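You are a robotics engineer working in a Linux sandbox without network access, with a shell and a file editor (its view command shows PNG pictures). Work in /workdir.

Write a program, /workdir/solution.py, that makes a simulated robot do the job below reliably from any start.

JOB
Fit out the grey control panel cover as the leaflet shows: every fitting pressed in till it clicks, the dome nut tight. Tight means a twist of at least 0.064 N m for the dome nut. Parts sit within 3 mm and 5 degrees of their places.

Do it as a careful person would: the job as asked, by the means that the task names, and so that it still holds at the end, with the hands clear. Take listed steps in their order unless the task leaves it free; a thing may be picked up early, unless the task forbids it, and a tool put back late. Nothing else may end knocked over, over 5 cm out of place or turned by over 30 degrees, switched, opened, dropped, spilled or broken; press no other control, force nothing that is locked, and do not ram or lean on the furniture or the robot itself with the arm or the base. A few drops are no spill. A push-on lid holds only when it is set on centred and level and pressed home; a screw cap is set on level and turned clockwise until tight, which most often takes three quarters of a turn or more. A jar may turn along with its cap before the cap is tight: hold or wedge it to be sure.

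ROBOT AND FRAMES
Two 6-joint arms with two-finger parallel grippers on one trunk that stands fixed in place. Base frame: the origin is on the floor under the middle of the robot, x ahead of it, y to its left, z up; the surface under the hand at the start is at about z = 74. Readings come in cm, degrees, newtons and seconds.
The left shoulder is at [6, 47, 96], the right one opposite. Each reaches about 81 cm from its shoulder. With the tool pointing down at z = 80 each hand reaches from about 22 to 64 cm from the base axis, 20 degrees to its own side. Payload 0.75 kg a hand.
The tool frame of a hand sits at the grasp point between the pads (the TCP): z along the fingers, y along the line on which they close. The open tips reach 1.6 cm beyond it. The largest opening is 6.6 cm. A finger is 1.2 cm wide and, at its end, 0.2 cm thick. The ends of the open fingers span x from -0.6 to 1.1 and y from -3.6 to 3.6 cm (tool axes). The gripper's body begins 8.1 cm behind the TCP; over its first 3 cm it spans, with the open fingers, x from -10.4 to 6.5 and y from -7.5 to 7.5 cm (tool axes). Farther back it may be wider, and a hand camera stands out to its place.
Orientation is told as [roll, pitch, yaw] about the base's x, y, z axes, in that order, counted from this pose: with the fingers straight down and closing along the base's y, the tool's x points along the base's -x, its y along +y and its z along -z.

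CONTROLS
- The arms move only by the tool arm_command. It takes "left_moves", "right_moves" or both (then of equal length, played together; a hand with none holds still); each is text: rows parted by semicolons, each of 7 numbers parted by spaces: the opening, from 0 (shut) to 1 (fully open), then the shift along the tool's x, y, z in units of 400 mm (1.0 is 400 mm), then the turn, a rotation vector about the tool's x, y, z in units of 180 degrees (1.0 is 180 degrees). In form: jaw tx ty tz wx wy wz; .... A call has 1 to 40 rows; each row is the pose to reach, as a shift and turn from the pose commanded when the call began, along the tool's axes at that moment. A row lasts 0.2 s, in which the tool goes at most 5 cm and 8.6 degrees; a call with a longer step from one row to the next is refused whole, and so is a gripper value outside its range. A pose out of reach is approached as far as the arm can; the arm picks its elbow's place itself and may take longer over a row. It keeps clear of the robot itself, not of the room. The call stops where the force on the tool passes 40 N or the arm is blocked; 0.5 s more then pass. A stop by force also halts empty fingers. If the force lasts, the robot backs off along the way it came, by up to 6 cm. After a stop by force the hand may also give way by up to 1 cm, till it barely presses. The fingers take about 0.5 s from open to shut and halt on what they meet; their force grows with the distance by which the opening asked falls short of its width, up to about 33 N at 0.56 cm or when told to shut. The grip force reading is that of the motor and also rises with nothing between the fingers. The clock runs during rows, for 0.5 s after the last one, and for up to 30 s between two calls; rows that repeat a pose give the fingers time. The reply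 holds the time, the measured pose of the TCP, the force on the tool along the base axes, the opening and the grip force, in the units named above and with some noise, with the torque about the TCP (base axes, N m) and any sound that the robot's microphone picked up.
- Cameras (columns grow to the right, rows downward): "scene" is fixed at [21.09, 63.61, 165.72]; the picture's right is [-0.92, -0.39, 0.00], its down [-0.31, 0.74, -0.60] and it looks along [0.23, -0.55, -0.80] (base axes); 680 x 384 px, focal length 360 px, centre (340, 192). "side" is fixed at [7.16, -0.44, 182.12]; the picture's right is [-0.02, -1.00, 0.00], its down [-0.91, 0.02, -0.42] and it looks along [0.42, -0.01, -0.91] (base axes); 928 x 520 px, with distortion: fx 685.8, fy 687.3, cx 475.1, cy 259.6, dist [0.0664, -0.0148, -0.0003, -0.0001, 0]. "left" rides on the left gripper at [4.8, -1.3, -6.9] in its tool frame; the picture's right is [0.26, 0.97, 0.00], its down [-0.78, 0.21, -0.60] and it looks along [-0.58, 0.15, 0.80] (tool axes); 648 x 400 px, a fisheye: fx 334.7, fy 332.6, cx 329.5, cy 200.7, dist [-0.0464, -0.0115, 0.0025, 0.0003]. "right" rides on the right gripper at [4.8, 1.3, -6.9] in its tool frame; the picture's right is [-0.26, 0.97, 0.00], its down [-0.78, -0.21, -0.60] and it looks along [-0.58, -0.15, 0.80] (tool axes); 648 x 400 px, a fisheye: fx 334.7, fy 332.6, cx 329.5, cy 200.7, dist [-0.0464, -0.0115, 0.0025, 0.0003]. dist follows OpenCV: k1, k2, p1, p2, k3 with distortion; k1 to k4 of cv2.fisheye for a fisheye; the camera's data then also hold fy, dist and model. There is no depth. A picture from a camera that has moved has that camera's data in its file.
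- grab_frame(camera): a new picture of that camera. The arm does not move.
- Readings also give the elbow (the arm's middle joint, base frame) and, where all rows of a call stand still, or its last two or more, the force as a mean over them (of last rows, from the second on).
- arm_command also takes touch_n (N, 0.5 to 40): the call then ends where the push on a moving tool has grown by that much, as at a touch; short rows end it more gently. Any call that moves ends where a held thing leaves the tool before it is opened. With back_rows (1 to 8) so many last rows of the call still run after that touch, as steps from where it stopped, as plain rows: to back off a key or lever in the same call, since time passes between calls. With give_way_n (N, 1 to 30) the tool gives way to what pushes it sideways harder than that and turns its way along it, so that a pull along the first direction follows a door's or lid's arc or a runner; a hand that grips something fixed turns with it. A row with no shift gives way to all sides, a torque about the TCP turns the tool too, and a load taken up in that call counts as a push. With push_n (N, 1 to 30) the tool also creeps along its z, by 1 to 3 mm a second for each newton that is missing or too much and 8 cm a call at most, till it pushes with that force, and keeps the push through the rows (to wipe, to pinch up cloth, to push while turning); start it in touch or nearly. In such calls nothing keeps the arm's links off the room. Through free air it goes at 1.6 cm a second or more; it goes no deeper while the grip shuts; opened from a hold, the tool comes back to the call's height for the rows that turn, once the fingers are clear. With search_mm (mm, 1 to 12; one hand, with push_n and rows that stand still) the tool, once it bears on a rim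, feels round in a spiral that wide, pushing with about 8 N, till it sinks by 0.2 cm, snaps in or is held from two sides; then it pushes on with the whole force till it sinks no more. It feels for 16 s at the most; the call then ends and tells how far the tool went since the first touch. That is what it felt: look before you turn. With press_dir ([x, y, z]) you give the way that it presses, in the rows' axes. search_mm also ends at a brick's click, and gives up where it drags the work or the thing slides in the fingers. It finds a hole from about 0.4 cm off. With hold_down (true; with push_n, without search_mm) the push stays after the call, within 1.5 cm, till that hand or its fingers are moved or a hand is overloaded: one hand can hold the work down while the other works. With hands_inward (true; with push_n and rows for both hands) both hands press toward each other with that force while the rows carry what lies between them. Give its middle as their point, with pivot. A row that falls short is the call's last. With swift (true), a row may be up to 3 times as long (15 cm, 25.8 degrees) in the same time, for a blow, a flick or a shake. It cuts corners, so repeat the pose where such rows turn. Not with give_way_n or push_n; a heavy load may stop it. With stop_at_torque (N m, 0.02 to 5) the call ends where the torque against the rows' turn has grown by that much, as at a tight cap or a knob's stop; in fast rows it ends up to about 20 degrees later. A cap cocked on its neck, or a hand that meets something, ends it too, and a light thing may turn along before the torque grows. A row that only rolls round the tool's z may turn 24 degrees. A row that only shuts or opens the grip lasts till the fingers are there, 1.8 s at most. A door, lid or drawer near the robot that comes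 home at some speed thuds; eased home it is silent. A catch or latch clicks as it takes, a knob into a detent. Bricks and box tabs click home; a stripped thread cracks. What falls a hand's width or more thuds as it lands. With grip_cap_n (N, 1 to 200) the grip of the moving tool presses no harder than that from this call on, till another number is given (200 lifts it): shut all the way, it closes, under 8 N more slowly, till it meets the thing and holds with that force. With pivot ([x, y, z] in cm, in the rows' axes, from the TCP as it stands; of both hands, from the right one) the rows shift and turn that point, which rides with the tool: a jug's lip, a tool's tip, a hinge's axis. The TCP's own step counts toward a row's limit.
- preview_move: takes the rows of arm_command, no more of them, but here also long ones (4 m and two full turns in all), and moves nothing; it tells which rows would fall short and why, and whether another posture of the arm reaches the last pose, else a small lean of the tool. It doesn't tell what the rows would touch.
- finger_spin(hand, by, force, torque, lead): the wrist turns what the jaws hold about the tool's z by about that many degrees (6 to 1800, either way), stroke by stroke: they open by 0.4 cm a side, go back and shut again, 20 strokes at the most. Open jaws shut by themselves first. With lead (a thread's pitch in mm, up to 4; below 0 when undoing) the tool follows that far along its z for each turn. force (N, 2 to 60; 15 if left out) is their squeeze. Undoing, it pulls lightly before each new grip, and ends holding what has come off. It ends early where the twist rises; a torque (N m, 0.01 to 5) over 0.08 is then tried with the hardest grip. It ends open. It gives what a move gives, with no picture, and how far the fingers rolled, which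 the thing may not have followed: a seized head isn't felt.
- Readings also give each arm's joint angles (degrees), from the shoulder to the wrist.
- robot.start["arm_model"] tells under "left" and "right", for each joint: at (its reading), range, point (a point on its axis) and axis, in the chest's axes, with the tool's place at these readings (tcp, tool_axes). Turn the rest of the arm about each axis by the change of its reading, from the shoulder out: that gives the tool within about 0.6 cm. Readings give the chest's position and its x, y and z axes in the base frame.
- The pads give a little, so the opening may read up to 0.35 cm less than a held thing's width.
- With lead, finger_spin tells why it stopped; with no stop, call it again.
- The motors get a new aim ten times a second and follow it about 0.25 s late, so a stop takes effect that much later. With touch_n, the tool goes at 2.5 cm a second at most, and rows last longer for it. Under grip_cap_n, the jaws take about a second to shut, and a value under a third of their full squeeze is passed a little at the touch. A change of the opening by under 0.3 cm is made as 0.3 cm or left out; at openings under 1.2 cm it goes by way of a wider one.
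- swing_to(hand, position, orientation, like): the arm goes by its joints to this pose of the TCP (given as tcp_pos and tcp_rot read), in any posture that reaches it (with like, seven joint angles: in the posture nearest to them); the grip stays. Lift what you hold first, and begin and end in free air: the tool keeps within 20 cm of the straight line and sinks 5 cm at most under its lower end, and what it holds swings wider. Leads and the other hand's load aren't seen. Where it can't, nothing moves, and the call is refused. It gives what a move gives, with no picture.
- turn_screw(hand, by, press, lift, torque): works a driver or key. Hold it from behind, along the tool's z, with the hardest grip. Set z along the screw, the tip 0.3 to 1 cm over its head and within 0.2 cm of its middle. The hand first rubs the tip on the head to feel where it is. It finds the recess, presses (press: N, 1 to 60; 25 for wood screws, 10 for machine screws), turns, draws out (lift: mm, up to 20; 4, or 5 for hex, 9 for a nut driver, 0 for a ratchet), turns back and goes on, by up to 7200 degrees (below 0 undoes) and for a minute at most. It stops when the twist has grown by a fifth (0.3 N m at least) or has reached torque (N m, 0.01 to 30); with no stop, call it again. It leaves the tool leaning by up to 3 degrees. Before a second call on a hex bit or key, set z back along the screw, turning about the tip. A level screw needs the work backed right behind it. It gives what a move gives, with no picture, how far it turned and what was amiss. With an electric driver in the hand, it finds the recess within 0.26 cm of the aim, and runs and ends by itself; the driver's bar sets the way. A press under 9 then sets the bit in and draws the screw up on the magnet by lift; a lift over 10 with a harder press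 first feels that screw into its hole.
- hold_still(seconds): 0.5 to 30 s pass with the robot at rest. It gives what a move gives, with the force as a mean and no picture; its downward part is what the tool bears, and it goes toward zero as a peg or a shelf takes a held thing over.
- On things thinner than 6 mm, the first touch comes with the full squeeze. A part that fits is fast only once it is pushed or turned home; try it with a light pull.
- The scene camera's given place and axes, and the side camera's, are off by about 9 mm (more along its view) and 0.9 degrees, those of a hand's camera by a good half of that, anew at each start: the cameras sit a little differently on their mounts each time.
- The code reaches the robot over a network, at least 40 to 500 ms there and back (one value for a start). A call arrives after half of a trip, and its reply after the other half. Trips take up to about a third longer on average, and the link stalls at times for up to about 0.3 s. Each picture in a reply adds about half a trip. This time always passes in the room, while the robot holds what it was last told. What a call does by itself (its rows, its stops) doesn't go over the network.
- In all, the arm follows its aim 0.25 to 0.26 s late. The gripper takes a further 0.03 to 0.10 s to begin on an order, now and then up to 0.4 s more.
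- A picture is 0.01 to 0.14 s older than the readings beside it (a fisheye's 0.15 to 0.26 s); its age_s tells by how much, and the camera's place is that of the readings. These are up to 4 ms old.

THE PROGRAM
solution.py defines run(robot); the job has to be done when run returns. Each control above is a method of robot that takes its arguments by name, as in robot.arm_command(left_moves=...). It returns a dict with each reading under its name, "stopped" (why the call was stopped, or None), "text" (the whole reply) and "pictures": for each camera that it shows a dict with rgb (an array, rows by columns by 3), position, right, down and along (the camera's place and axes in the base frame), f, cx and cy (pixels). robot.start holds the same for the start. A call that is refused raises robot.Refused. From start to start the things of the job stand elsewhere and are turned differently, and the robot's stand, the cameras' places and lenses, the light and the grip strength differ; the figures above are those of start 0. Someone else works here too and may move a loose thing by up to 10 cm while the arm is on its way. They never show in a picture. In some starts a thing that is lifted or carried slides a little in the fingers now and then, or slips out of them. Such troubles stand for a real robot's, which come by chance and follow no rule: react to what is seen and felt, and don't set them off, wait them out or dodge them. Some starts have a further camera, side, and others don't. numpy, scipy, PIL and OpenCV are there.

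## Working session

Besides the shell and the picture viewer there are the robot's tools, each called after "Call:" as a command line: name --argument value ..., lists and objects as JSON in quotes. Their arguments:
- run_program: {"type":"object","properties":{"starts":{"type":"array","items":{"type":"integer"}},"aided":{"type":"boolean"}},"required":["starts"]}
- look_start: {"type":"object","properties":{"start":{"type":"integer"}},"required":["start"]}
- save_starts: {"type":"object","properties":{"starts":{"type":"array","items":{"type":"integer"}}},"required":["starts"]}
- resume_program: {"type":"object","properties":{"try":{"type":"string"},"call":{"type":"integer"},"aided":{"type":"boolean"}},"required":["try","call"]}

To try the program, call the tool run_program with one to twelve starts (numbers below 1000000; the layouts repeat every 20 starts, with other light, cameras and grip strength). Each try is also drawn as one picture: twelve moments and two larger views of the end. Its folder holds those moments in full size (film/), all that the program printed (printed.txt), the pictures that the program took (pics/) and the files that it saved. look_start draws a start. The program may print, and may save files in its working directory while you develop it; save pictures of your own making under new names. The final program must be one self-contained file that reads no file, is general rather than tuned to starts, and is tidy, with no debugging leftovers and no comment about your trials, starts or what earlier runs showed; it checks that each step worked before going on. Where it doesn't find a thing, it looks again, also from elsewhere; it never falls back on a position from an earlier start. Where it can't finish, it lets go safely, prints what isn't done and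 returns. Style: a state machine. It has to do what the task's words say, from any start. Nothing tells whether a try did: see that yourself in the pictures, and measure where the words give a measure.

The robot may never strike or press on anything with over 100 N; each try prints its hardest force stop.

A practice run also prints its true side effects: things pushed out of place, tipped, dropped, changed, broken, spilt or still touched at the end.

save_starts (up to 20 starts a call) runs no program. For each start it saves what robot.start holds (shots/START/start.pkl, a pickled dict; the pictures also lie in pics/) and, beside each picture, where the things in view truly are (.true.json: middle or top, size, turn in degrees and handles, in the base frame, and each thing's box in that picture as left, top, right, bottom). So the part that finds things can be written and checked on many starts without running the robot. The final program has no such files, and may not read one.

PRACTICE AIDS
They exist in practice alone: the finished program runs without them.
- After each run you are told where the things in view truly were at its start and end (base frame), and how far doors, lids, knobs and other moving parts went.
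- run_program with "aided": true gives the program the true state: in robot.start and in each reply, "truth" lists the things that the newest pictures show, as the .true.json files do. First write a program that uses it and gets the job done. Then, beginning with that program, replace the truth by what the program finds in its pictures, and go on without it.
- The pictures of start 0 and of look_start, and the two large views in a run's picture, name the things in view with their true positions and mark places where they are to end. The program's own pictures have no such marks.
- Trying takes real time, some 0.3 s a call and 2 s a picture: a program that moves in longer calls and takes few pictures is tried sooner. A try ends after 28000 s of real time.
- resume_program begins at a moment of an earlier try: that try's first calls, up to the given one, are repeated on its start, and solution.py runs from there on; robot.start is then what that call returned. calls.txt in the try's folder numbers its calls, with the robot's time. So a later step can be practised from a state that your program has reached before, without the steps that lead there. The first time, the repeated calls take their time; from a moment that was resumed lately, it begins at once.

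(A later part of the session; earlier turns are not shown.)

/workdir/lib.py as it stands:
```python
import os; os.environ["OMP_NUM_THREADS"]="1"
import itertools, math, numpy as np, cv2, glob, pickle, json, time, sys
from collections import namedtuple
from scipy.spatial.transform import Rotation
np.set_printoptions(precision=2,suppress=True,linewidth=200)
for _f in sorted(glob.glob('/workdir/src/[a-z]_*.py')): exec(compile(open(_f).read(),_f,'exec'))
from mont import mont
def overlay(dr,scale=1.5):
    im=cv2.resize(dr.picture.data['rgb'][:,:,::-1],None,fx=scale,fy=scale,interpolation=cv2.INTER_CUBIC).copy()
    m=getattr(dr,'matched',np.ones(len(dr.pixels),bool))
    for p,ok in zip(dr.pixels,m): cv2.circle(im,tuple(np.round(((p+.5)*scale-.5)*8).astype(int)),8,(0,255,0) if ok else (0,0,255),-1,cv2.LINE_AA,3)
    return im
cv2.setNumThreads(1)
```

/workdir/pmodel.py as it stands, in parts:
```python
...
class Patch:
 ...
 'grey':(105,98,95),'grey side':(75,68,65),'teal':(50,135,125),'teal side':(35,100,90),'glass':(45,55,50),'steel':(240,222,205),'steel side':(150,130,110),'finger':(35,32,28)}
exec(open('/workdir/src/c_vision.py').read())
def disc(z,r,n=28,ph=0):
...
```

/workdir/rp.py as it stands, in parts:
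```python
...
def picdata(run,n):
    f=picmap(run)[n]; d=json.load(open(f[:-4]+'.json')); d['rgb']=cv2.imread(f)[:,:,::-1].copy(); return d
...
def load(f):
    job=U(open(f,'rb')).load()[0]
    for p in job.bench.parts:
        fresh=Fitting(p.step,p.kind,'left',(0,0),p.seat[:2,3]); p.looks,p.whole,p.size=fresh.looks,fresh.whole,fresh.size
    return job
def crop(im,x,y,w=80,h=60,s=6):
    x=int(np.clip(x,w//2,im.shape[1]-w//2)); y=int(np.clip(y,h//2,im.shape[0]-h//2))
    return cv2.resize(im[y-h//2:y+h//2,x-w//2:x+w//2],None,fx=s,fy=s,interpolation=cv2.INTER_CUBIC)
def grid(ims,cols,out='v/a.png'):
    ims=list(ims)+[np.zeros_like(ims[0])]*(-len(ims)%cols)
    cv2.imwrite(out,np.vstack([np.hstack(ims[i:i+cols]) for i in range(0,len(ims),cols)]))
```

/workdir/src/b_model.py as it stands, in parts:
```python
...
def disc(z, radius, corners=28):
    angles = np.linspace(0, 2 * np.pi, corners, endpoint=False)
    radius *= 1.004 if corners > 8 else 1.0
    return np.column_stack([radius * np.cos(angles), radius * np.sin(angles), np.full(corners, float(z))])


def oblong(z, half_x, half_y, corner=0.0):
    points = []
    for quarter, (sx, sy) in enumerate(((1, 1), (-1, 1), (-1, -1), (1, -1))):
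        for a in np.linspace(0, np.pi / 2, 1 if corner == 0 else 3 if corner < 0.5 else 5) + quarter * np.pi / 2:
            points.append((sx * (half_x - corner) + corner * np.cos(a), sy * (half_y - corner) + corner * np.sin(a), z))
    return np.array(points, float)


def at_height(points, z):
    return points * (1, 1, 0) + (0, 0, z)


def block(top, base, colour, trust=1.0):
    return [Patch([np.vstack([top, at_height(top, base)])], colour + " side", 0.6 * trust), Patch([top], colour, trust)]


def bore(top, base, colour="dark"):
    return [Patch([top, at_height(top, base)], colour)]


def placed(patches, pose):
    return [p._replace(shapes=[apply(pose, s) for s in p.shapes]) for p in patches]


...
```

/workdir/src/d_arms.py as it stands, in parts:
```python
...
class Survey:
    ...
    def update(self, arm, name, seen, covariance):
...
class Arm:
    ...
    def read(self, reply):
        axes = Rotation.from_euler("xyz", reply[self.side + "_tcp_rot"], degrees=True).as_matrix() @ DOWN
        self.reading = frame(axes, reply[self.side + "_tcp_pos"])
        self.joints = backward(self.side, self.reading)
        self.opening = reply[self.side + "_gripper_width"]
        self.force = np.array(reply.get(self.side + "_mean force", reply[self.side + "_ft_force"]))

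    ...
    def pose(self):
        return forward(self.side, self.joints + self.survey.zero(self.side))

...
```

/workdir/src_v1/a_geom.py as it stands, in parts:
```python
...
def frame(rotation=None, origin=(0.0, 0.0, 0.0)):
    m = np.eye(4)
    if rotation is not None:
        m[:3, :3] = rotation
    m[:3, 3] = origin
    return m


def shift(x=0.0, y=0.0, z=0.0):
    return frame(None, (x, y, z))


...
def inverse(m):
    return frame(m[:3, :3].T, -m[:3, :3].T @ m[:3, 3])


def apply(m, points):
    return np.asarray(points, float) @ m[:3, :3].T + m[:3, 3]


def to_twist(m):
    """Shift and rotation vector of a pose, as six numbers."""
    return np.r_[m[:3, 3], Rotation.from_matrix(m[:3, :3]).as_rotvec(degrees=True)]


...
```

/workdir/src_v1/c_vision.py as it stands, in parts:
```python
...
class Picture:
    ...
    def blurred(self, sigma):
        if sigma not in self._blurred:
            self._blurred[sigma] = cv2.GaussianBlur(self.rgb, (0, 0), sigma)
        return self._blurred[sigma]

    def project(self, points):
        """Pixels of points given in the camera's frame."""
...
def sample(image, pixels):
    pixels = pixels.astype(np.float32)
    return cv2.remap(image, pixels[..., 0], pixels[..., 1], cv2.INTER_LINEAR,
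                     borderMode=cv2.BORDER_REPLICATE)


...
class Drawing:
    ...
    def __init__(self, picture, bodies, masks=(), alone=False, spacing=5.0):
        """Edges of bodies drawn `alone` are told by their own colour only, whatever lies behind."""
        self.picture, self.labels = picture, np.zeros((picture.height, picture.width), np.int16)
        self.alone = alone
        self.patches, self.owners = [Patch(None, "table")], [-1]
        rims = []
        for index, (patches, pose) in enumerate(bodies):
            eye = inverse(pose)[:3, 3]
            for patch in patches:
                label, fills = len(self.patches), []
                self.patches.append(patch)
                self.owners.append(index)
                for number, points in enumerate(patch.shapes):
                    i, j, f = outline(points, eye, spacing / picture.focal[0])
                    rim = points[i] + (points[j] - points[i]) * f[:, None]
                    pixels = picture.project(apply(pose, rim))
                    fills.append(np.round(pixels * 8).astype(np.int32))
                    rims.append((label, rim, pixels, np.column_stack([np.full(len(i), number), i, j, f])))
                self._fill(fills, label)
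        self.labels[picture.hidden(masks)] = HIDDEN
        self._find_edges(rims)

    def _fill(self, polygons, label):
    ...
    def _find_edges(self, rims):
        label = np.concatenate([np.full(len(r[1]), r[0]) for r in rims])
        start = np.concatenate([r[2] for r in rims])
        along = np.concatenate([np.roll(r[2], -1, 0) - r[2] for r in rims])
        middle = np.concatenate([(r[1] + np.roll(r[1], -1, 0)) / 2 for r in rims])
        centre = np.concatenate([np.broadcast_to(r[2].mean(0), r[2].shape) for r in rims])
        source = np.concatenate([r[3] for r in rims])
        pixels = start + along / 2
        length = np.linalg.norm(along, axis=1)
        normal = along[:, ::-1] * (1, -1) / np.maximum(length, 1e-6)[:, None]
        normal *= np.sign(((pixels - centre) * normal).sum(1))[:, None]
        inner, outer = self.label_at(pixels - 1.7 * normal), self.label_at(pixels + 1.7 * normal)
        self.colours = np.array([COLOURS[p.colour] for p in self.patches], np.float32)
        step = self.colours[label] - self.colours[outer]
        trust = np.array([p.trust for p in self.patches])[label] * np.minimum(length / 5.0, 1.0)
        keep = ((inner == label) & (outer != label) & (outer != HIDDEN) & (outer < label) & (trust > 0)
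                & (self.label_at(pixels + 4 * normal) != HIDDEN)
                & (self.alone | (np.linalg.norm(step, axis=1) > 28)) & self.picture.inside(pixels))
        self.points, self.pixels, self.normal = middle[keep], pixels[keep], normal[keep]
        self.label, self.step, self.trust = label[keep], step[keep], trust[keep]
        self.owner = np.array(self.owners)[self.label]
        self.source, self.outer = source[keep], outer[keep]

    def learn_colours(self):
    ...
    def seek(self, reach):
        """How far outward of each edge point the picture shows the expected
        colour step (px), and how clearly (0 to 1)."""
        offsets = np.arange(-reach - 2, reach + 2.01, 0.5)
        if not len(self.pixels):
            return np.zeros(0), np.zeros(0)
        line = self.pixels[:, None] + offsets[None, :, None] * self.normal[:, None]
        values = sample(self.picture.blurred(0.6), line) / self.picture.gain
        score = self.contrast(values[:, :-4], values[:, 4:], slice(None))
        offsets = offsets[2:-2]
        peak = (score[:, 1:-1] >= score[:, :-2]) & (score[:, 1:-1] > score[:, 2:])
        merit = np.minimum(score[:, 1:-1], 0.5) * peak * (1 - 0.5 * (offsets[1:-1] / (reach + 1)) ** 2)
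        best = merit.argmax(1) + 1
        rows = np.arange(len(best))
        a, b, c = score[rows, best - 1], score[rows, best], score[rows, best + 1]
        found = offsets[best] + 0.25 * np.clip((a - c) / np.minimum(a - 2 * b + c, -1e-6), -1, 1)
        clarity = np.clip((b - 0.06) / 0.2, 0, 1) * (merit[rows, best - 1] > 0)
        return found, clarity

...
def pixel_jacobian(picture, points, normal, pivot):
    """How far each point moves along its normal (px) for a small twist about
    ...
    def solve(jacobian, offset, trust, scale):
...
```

```bash
cd /workdir; cat > cal.py <<'EOF'
from rp import *
P0=dict(rv_r=.8,rv_h=1.0,rv_p=.35,rv_l=1.3,gm_r=1.35,gm_h=1.0,gm_i=.5,gm_p=.93,gm_l=.9,lp_r=.95,lp_z=.28,lp_h=.9,lp_t=1.62,lp_R=1.05,lp_p=.72,lp_l=1.2,
 ky_a=1.2,ky_b=1.6,ky_h=1.0,ky_c=.15,kc_a=.76,kc_b=1.15,kc_h=1.35,kc_c=.1,ky_p=.83,ky_q=1.23,ky_l=1.35,
 gl_a=1.3,gl_h=1.0,gl_c=.15,gl_r=.8,gl_t=1.9,gl_i=.37,gl_p=.88,gl_l=1.2,gr_a=2.0,gr_b=2.8,gr_h=1.0,gr_c=.15,gs_a=.597,gs_b=2.18,gs_w=.14,gs_h=1.0,gr_p=1.48,gr_q=2.38,gr_l=1.0,
 bz_a=2.8,bz_b=4.5,bz_h=1.0,bi_a=1.6,bi_b=3.2,bz_p=2.07,bz_q=3.9,bz_l=1.0,co_r=2.2,co_h=.9,co_i=.92,co_p=1.32,co_l=.8,
 st_r=1.6,st_z=.3,st_h=1.3,st_t=1.9,st_p=.87,st_l=1.3,ds_a=2.1,ds_b=3.8,ds_h=.9,ds_c=.15,dg_a=1.485,dg_b=3.21,dg_h=.9,ds_p=1.55,ds_q=3.15,ds_l=1.35,
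 nt_R=1.39,nt_h=1.2,nt_r=1.15,nt_t=1.8,nt_i=.38,b_a=12.16,b_b=10.46,b_x=-7.53,b_y=6.01,b_c=.8,c_a=10.27,c_b=17.3,c_c=1.7,c_t=.3,
 h_rv=.41,h_ga=1.55,h_gb=2.45,h_gm=.99,h_lp=.79,h_ka=.89,h_kb=1.29,h_gl=.94,h_da=2.14,h_db=3.96,h_co=1.39,
 s_stop=.9,s_win=1.0,o_nx=0.,o_ny=0.,o_sx=0.,o_sy=0.,o_wx=0.,o_wy=0.,o_rx=0.,o_ry=0.,o_my=0.,o_gx=0.,o_gy=0.)
def oblong_(z,a,b,c):
    pts=[]
    for q,(sx,sy) in enumerate(((1,1),(-1,1),(-1,-1),(1,-1))):
        for t in np.linspace(0,np.pi/2,3)+q*np.pi/2: pts.append((sx*(a-c)+c*np.cos(t),sy*(b-c)+c*np.sin(t),z))
    return np.array(pts)
def pillow(a,b,z0,z1,c,col,tr=1.0):
    rings=[oblong_(z,a-c*(1-math.cos(t)),b-c*(1-math.cos(t)),c*math.cos(t)+1e-3) for t in np.radians([0,45,90]) for z in (z1-c*(1-math.sin(t)),z0+c*(1-math.sin(t)))]
    return [Patch([np.vstack(rings)],col+' side',.8*tr),Patch([rings[2]],col,.4*tr)]
def dome(r,z0,z1,z2): return np.vstack([disc(z0,r)]+[disc(z1+(z2-z1)*math.sin(a),r*math.cos(a)) for a in np.radians([0,20,40,60,78])])
def pg(rim,l,col): return [Patch([np.vstack([rim,at_height(rim,-l)])],col+' side',1.0)]
def model(P):
    g=lambda *k:[P[x] for x in k]; M={}; G={}
    M['rivet']=block(disc(*g('rv_h','rv_r')),0,'blue'); G['rivet']=pg(disc(0,P['rv_p']),P['rv_l'],'blue')
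    M['grommet']=block(disc(*g('gm_h','gm_r')),0,'black')+[Patch([disc(*g('gm_h','gm_i'))],'dark',.5)]; G['grommet']=pg(disc(0,P['gm_p']),P['gm_l'],'black')
    for c in ('red','yellow','green'):
        M[c+' lamp']=[Patch([np.vstack([disc(0,P['lp_R']),disc(.25,P['lp_R'])])],'cover',0.),Patch([dome(*g('lp_r','lp_z','lp_h','lp_t'))],c)]; G[c+' lamp']=pg(disc(0,P['lp_p']),P['lp_l'],'black')
    M['key']=pillow(P['ky_a'],P['ky_b'],0,P['ky_h'],P['ky_c'],'black')+pillow(P['kc_a'],P['kc_b'],P['ky_h']-.1,P['kc_h'],P['kc_c'],'orange'); G['key']=pg(oblong(0,*g('ky_p','ky_q')),P['ky_l'],'black')
    M['gland']=pillow(P['gl_a'],P['gl_a'],0,P['gl_h'],P['gl_c'],'grey')+block(disc(*g('gl_t','gl_r')),P['gl_h'],'grey',.5)+[Patch([disc(*g('gl_t','gl_i'))],'black side',.3)]; G['gland']=pg(oblong(0,*g('gl_p','gl_p')),P['gl_l'],'grey')
    M['grille']=pillow(P['gr_a'],P['gr_b'],0,P['gr_h'],P['gr_c'],'white')+[Patch([oblong(*g('gs_h','gs_w','gs_b'))+(k*P['gs_a'],0,0)],'black side',.5) for k in range(-2,3)]; G['grille']=pg(oblong(0,*g('gr_p','gr_q')),P['gr_l'],'white')
    M['bezel']=block(oblong(*g('bz_h','bz_a','bz_b')),0,'black')+bore(oblong(*g('bz_h','bi_a','bi_b')),-P['bz_l'],'board side'); G['bezel']=pg(oblong(0,*g('bz_p','bz_q')),P['bz_l'],'black')
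    M['collar']=block(disc(*g('co_h','co_r')),0,'yellow')+[Patch([disc(*g('co_h','co_i'))],'yellow side')]+bore(disc(*g('co_h','co_i')),-P['co_l']); G['collar']=pg(disc(0,P['co_p']),P['co_l'],'yellow')
    M['stop button']=[Patch([dome(*g('st_r','st_z','st_h','st_t'))],'red')]; G['stop button']=pg(disc(0.3,P['st_p']),P['st_l'],'black')
    M['window']=pillow(P['ds_a'],P['ds_b'],0,P['ds_h'],P['ds_c'],'teal')+[Patch([oblong(*g('dg_h','dg_a','dg_b'))],'glass')]; G['window']=pg(oblong(0,*g('ds_p','ds_q')),P['ds_l'],'teal')
    M['nut']=[Patch([np.vstack([disc(0,P['nt_R'],6),disc(P['nt_h'],P['nt_R'],6)])],'steel side',.7),Patch([np.vstack([disc(P['nt_h'],P['nt_r']),disc(P['nt_t'],P['nt_r'])])],'steel side',.5),Patch([disc(*g('nt_t','nt_r'))],'steel'),Patch([disc(*g('nt_t','nt_i'))],'board side')]; G['nut']=[]
    for k in G: M['held',k]=G[k]+M[k]
    for k in list(G): M['left',k]=M['right',k]=M['cover',k]=M[k]
    for k,c,a in (('nut','left','n'),('stop button','right','s'),('window','right','w')): M[c,k]=placed(M[k],shift(P['o_%sx'%a],P['o_%sy'%a]))
    M['cover','stop button']=placed(M['stop button'],shift(z=P['s_stop']-.9)); M['cover','window']=placed(M['window'],shift(z=P['s_win']-1))
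    for s,o in (('left',1),('right',-1)): M[s]=placed(block(oblong(0,*g('b_a','b_b'),.8),-2,'board',.5),shift(P['b_x'],o*P['b_y']))
    H={'rivet':disc(0,P['h_rv']),'grille':oblong(0,*g('h_ga','h_gb')),'grommet':disc(0,P['h_gm']),'key':oblong(0,*g('h_ka','h_kb')),'gland':oblong(0,*g('h_gl','h_gl')),'bezel':oblong(0,*g('h_da','h_db')),'collar':disc(0,P['h_co'])}
    M['cover']=[Patch([oblong(0,*g('c_a','c_b'),1.7)],'cover',0.0)]
    for _,k,_,_,(x,y) in KIT:
        if k in STANDS_ON: continue
        d={'rivet':(P['o_rx']*np.sign(x),P['o_ry']*np.sign(y)),'grommet':(0,P['o_my']*np.sign(y)),'grille':(P['o_gx'],P['o_gy']*np.sign(y))}.get(k,(0,0))
        rim=H.get(k,disc(0,P['h_lp']))+(x+d[0],y+d[1],0)
        M['cover']+=[Patch([rim],'cover side',.5)]+bore(rim,-P['c_t'])
    return M
COLOURS['cover side']=(128,116,104)
def keys_of(v):
    if v['what']=='held': return [(('held',v['kind']),np.eye(4))]
    eye=inverse(v['pose'])[:3,3]
    parts=sorted(v['parts'],key=lambda p:(p[1][2,3],-round(math.dist(p[1][:2,3],eye[:2]))))
    return [(v['what'],np.eye(4))]+[((v['what'],k),p) for k,p in parts]
def one(v,M,Ms,reach):
    pic=Picture(picdata(v['run'],v['n'])); B=keys_of(v); held=v['what']=='held'; pose=v.setdefault('cur',v['pose'])
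    piv=v['mount']@shift(*FINGERTIP) if held else frame(pose[:3,:3],(0,0,11)); spread=np.array([.1,.04,.07,.6,1.2,.6] if held else [.5,.5,.5,3,3,3])
    start=v['pose'] if held else pose
    mo,_,dr=fit(pic,[(M[k],start@p) for k,p in B],range(len(B)),piv,spread,v['masks'],reaches=(5,reach,reach) if held else (reach,),alone=held)
    v['cur']=pose=mo@start; v['score']=dr.score; off,cl=dr.seek(reach); first=np.cumsum([1]+[len(M[k]) for k,_ in B])
    def pts(N):
        out=dr.seen.copy()
        for l in np.unique(dr.label):
            b=dr.owners[l]; k,p=B[b]; sh=np.array(N[k][l-first[b]].shapes)
            if N is not M and np.array_equal(sh,np.array(M[k][l-first[b]].shapes)): out[dr.label==l]=p0[dr.label==l]; continue
            m=dr.label==l; s=dr.source[m]; n=s[:,0].astype(int)
            out[m]=apply(pose@p,sh[n,s[:,1].astype(int)]*(1-s[:,3:])+sh[n,s[:,2].astype(int)]*s[:,3:])
        return out
    if len(off)<20: return None
    p0=pts(M); base=pic.project(p0)
    Jp=np.array([((pic.project(pts(N))-base)*dr.normal).sum(1)*1e3 for N in Ms]).T
    a,b=(sample(pic.blurred(.6),(dr.pixels+s*2.5*dr.normal)[:,None])[:,0].sum(1) for s in (-1,1))
    Jp=np.column_stack([Jp,(a-b)/(a+b+20)])
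    Jt=pixel_jacobian(pic,dr.seen,dr.normal,piv); w=dr.trust*cl/(1+((off-Jp[:,-1]*BIAS[0])/(0.7+0.35*reach))**2)**2/4
    A=(Jt.T*w)@Jt+np.diag(1/spread**2); Bm=(Jt.T*w)@Jp; a=(Jt.T*w)@off
    if held: a-=to_twist(inverse(piv)@mo@piv)/spread**2
    return (Jp.T*w)@Jp-Bm.T@np.linalg.solve(A,Bm),(Jp.T*w)@off-Bm.T@np.linalg.solve(A,a),dr
BIAS=[0.]
if __name__=='__main__':
    V=pickle.load(open('va.pkl','rb'))+pickle.load(open('vb.pkl','rb'))
    V=[v for i,v in enumerate(V) if (v['what']=='held' and v['first']) or (v['what']!='held' and v['score']>.7 and (i%2 or v['state']=='release'))]
    P=dict(P0); P.update(json.load(open('P2.json')) if os.path.exists('P2.json') else {}); keys=list(P0); print(len(V))
    for reach in map(int,sys.argv[1:]):
        M=model(P); Ms=[model({**P,k:P[k]+1e-3}) for k in keys]
        H=np.diag([1/.1**2]*len(keys)+[1.]); g=np.r_[[(P0[k]-P[k])/.1**2 for k in keys],0]
        for v in V:
            r=one(v,M,Ms,reach)
            if r: H+=r[0]; g+=r[1]
        d=np.linalg.solve(H,g); BIAS[0]=d[-1]
        for k,x in zip(keys,d): P[k]+=x
        print(reach,'bias',d[-1],{w:round(np.mean([v['score'] for v in V if v['what']==w]),3) for w in ('left','right','cover','held')},flush=True)
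        json.dump(P,open('P2.json','w'))
    sd=np.sqrt(np.diag(np.linalg.inv(H)))
    print(' '.join('%s=%.3f%s'%(k,P[k],'?' if s>.02 else '') for k,s in zip(keys,sd)))
    pickle.dump(V,open('vc.pkl','wb'))
EOF
time python cal.py 4 3 3 2
```

```text
367
4 bias 0.41696443627964325 {'left': np.float64(0.817), 'right': np.float64(0.88), 'cover': np.float64(0.819), 'held': np.float64(0.684)}
3 bias 0.3864773174092416 {'left': np.float64(0.838), 'right': np.float64(0.912), 'cover': np.float64(0.859), 'held': np.float64(0.709)}
3 bias 0.368560885515215 {'left': np.float64(0.843), 'right': np.float64(0.913), 'cover': np.float64(0.879), 'held': np.float64(0.714)}
2 bias 0.3624228397141972 {'left': np.float64(0.843), 'right': np.float64(0.914), 'cover': np.float64(0.883), 'held': np.float64(0.71)}
rv_r=0.783 rv_h=0.950 rv_p=0.360 rv_l=1.200? gm_r=1.350 gm_h=1.008 gm_i=0.594 gm_p=0.902? gm_l=0.855? lp_r=0.934 lp_z=0.263 lp_h=0.960 lp_t=1.645 lp_R=1.050? lp_p=0.722 lp_l=1.091? ky_a=1.208 ky_b=1.612 ky_h=0.980 ky_c=0.190 kc_a=0.769 kc_b=1.164 kc_h=1.374 kc_c=0.192 ky_p=0.825 ky_q=1.251 ky_l=1.228? gl_a=1.311 gl_h=0.996 gl_c=0.196? gl_r=0.797 gl_t=1.837 gl_i=0.362 gl_p=0.880? gl_l=1.179? gr_a=2.032 gr_b=2.838 gr_h=0.989 gr_c=0.226 gs_a=0.597 gs_b=2.190 gs_w=0.153 gs_h=1.034 gr_p=1.555? gr_q=2.437? gr_l=0.982? bz_a=2.786 bz_b=4.487 bz_h=0.976 bi_a=1.629 bi_b=3.336 bz_p=2.064 bz_q=3.917? bz_l=1.114 co_r=2.190 co_h=0.901 co_i=0.935 co_p=1.320? co_l=0.784 st_r=1.571 st_z=0.436? st_h=1.503? st_t=1.846? st_p=0.861? st_l=1.300? ds_a=2.138 ds_b=3.804 ds_h=0.977 ds_c=0.223? dg_a=1.505 dg_b=3.208 dg_h=1.006 ds_p=1.550? ds_q=3.150? ds_l=1.350? nt_R=1.364 nt_h=1.226? nt_r=1.153 nt_t=1.808 nt_i=0.391 b_a=12.176 b_b=10.477 b_x=-7.514 b_y=5.993 b_c=0.800? c_a=10.270? c_b=17.300? c_c=1.700? c_t=0.390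 h_rv=0.411 h_ga=1.612 h_gb=2.427 h_gm=0.980 h_lp=0.792 h_ka=0.876 h_kb=1.279 h_gl=0.921 h_da=2.198 h_db=3.914 h_co=1.377 s_stop=0.923? s_win=1.077 o_nx=0.004 o_ny=-0.000 o_sx=0.025 o_sy=-0.008? o_wx=0.004 o_wy=0.000 o_rx=-0.011? o_ry=-0.005? o_my=-0.014 o_gx=0.037 o_gy=-0.014
real	2m2.024s
user	2m0.114s
sys	0m1.799s
```

```bash
cd /workdir; cat > t12.py <<'EOF'
from cal import *
V=pickle.load(open('vc.pkl','rb')); P=json.load(open('P2.json')); M=model(P)
def ov(v,c,w,h,s):
    dr=one(v,M,[M],2)[2]; c=dr.picture.project(apply(v['cur'],c)); x=int(np.clip(c[0],w//2,648-w//2)); y=int(np.clip(c[1],h//2,400-h//2))
    im=crop(dr.picture.data['rgb'][:,:,::-1],x,y,w,h,s); im=(255*(im/255.)**.75).astype(np.uint8)
    for p,ok in zip(dr.pixels,dr.matched): cv2.circle(im,tuple(np.round(((p-(x-w//2,y-h//2)+.5)*s-.5)*8).astype(int)),12,(0,255,0) if ok else (0,0,255),-1,cv2.LINE_AA,3)
    return im
if sys.argv[1]=='cover':
    C=[v for v in V if v['what']=='cover' and len(v['parts'])<6]
    grid([ov(v,(3,0,0),240,160,2) for v in C[::4][:9]],3)
else:
    ims=[]
    for k in sys.argv[1:]:
        C=sorted([v for v in V if v.get('kind','').endswith(k)],key=lambda v:v['lean'])
        s=2 if k in('bezel','window','grille') else 3 if k in ('collar','button','key','gland','nut') else 4 if k!='rivet' else 5
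        ims+=[cv2.resize(ov(v,(0,0,0),420//s,420//s,s),(330,330),interpolation=cv2.INTER_AREA) for v in (C[0],C[len(C)//3],C[len(C)*2//3],C[-1])]
    grid(ims,4)
EOF
python t12.py cover
```

```text
(no output)
```

View /workdir/v/a.png

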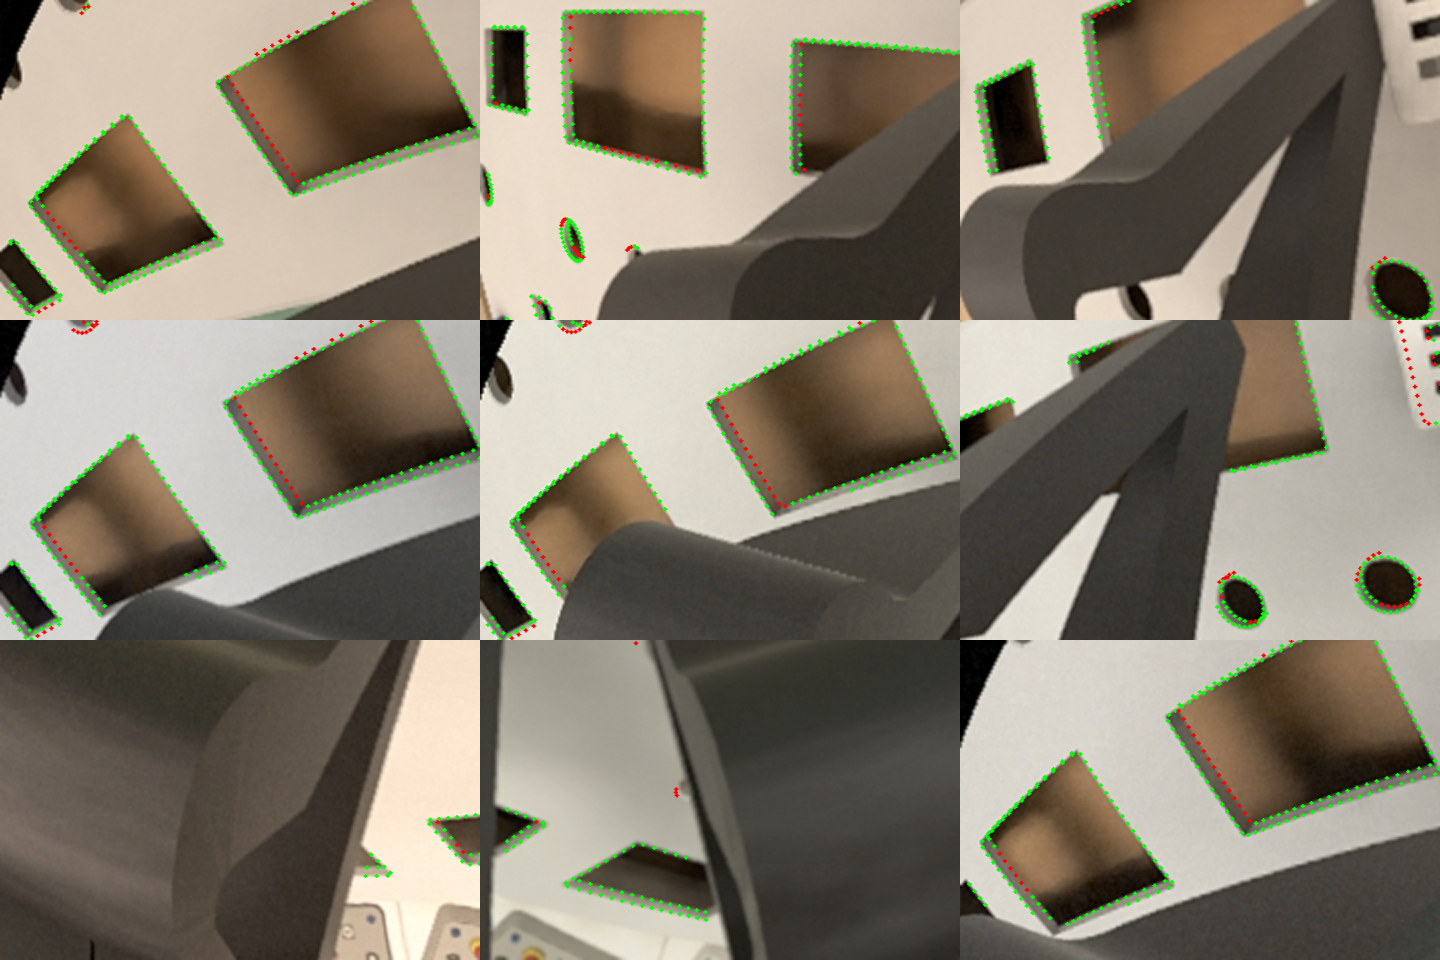

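```bash
cd /workdir; python - <<'EOF'
import re
s=open('src/c_vision.py').read()
s=s.replace("""                    fills.append(np.round(pixels * 8).astype(np.int32))
                    rims.append((label, rim, pixels, np.column_stack([np.full(len(i), number), i, j, f])))
""","""                    fills.append(np.round(pixels * 8).astype(np.int32))
                    twin = rim + (patch.shapes[-1 - number] - points)[0]       # a bore's other end
                    beyond = picture.project(apply(pose, twin)) - pixels if len(patch.shapes) > 1 else 0 * pixels
                    rims.append((np.full(len(i), label), rim, pixels, beyond, np.full(len(i), patch.trust * 0.4 ** number),
                                 np.column_stack([np.full(len(i), number), i, j, f])))  # dev
""")
s=s.replace("""        label = np.concatenate([np.full(len(r[1]), r[0]) for r in rims])
        start = np.concatenate([r[2] for r in rims])
""","""        label, _, start, beyond, trust = (np.concatenate([r[k] for r in rims]) for k in range(5))
""")
s=s.replace("source = np.concatenate([r[3] for r in rims])","source = np.concatenate([r[5] for r in rims])  # dev")
s=s.replace("trust = np.array([p.trust for p in self.patches])[label] * np.minimum(length / 5.0, 1.0)","trust = trust * np.minimum(length / 5.0, 1.0) * ((beyond * normal).sum(1) >= 0)")
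s=s.replace("        self.source, self.outer = source[keep], outer[keep]\n","        self.source, self.outer = source[keep], outer[keep]  # dev\n")
s=s.replace("""        clarity = np.clip((b - 0.06)""","""        inner, outer = values[rows, best].sum(1), values[rows, best + 4].sum(1)
        found -= 0.5 * (inner - outer) / (inner + outer + 20)        # blur makes bright faces look larger
        clarity = np.clip((b - 0.06)""")
open('src/c_vision.py','w').write(s)
s=open('cal.py').read()
s=s.replace("Patch([rim],'cover side',.5)","Patch([rim],'cover side',.8)")
open('cal.py','w').write(s)
EOF
rm P2.json; time python cal.py 4 3 2 2; python t12.py rivet lamp key gland
```

```text
367
4 bias 0.09760010538353998 {'left': np.float64(0.832), 'right': np.float64(0.881), 'cover': np.float64(0.854), 'held': np.float64(0.688)}
3 bias 0.030669172014556878 {'left': np.float64(0.851), 'right': np.float64(0.914), 'cover': np.float64(0.885), 'held': np.float64(0.713)}
2 bias 0.008379286603700674 {'left': np.float64(0.854), 'right': np.float64(0.913), 'cover': np.float64(0.889), 'held': np.float64(0.713)}
2 bias 0.007993906415949449 {'left': np.float64(0.853), 'right': np.float64(0.913), 'cover': np.float64(0.89), 'held': np.float64(0.712)}
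rv_r=0.783 rv_h=0.960 rv_p=0.358 rv_l=1.194? gm_r=1.349 gm_h=1.011 gm_i=0.594 gm_p=0.900? gm_l=0.854? lp_r=0.933 lp_z=0.262 lp_h=0.965 lp_t=1.643 lp_R=1.050? lp_p=0.721 lp_l=1.097? ky_a=1.209 ky_b=1.611 ky_h=0.981 ky_c=0.190 kc_a=0.770 kc_b=1.163 kc_h=1.372 kc_c=0.189 ky_p=0.817 ky_q=1.256 ky_l=1.261? gl_a=1.311 gl_h=0.997 gl_c=0.198? gl_r=0.796 gl_t=1.838 gl_i=0.362 gl_p=0.881? gl_l=1.179? gr_a=2.035 gr_b=2.839 gr_h=0.993 gr_c=0.234 gs_a=0.597 gs_b=2.190 gs_w=0.153 gs_h=1.035 gr_p=1.551? gr_q=2.436? gr_l=0.989? bz_a=2.785 bz_b=4.486 bz_h=0.975 bi_a=1.624 bi_b=3.337 bz_p=2.077 bz_q=3.911? bz_l=1.084 co_r=2.190 co_h=0.902 co_i=0.935 co_p=1.320? co_l=0.784 st_r=1.571 st_z=0.437? st_h=1.503? st_t=1.847? st_p=0.851? st_l=1.293? ds_a=2.139 ds_b=3.806 ds_h=0.974 ds_c=0.222? dg_a=1.504 dg_b=3.207 dg_h=1.005 ds_p=1.550? ds_q=3.150? ds_l=1.350? nt_R=1.363 nt_h=1.228? nt_r=1.153 nt_t=1.809 nt_i=0.390 b_a=12.175 b_b=10.478 b_x=-7.513 b_y=5.992 b_c=0.800? c_a=10.270? c_b=17.300? c_c=1.700? c_t=0.395 h_rv=0.403 h_ga=1.577 h_gb=2.430 h_gm=0.981 h_lp=0.795 h_ka=0.878 h_kb=1.279 h_gl=0.923 h_da=2.190 h_db=3.919 h_co=1.379 s_stop=0.928? s_win=1.076? o_nx=0.004 o_ny=-0.001 o_sx=0.025 o_sy=-0.006? o_wx=0.006 o_wy=-0.001 o_rx=0.018 o_ry=0.014 o_my=-0.008 o_gx=0.026 o_gy=-0.009
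real	2m7.460s
user	2m6.968s
sys	0m0.472s
```

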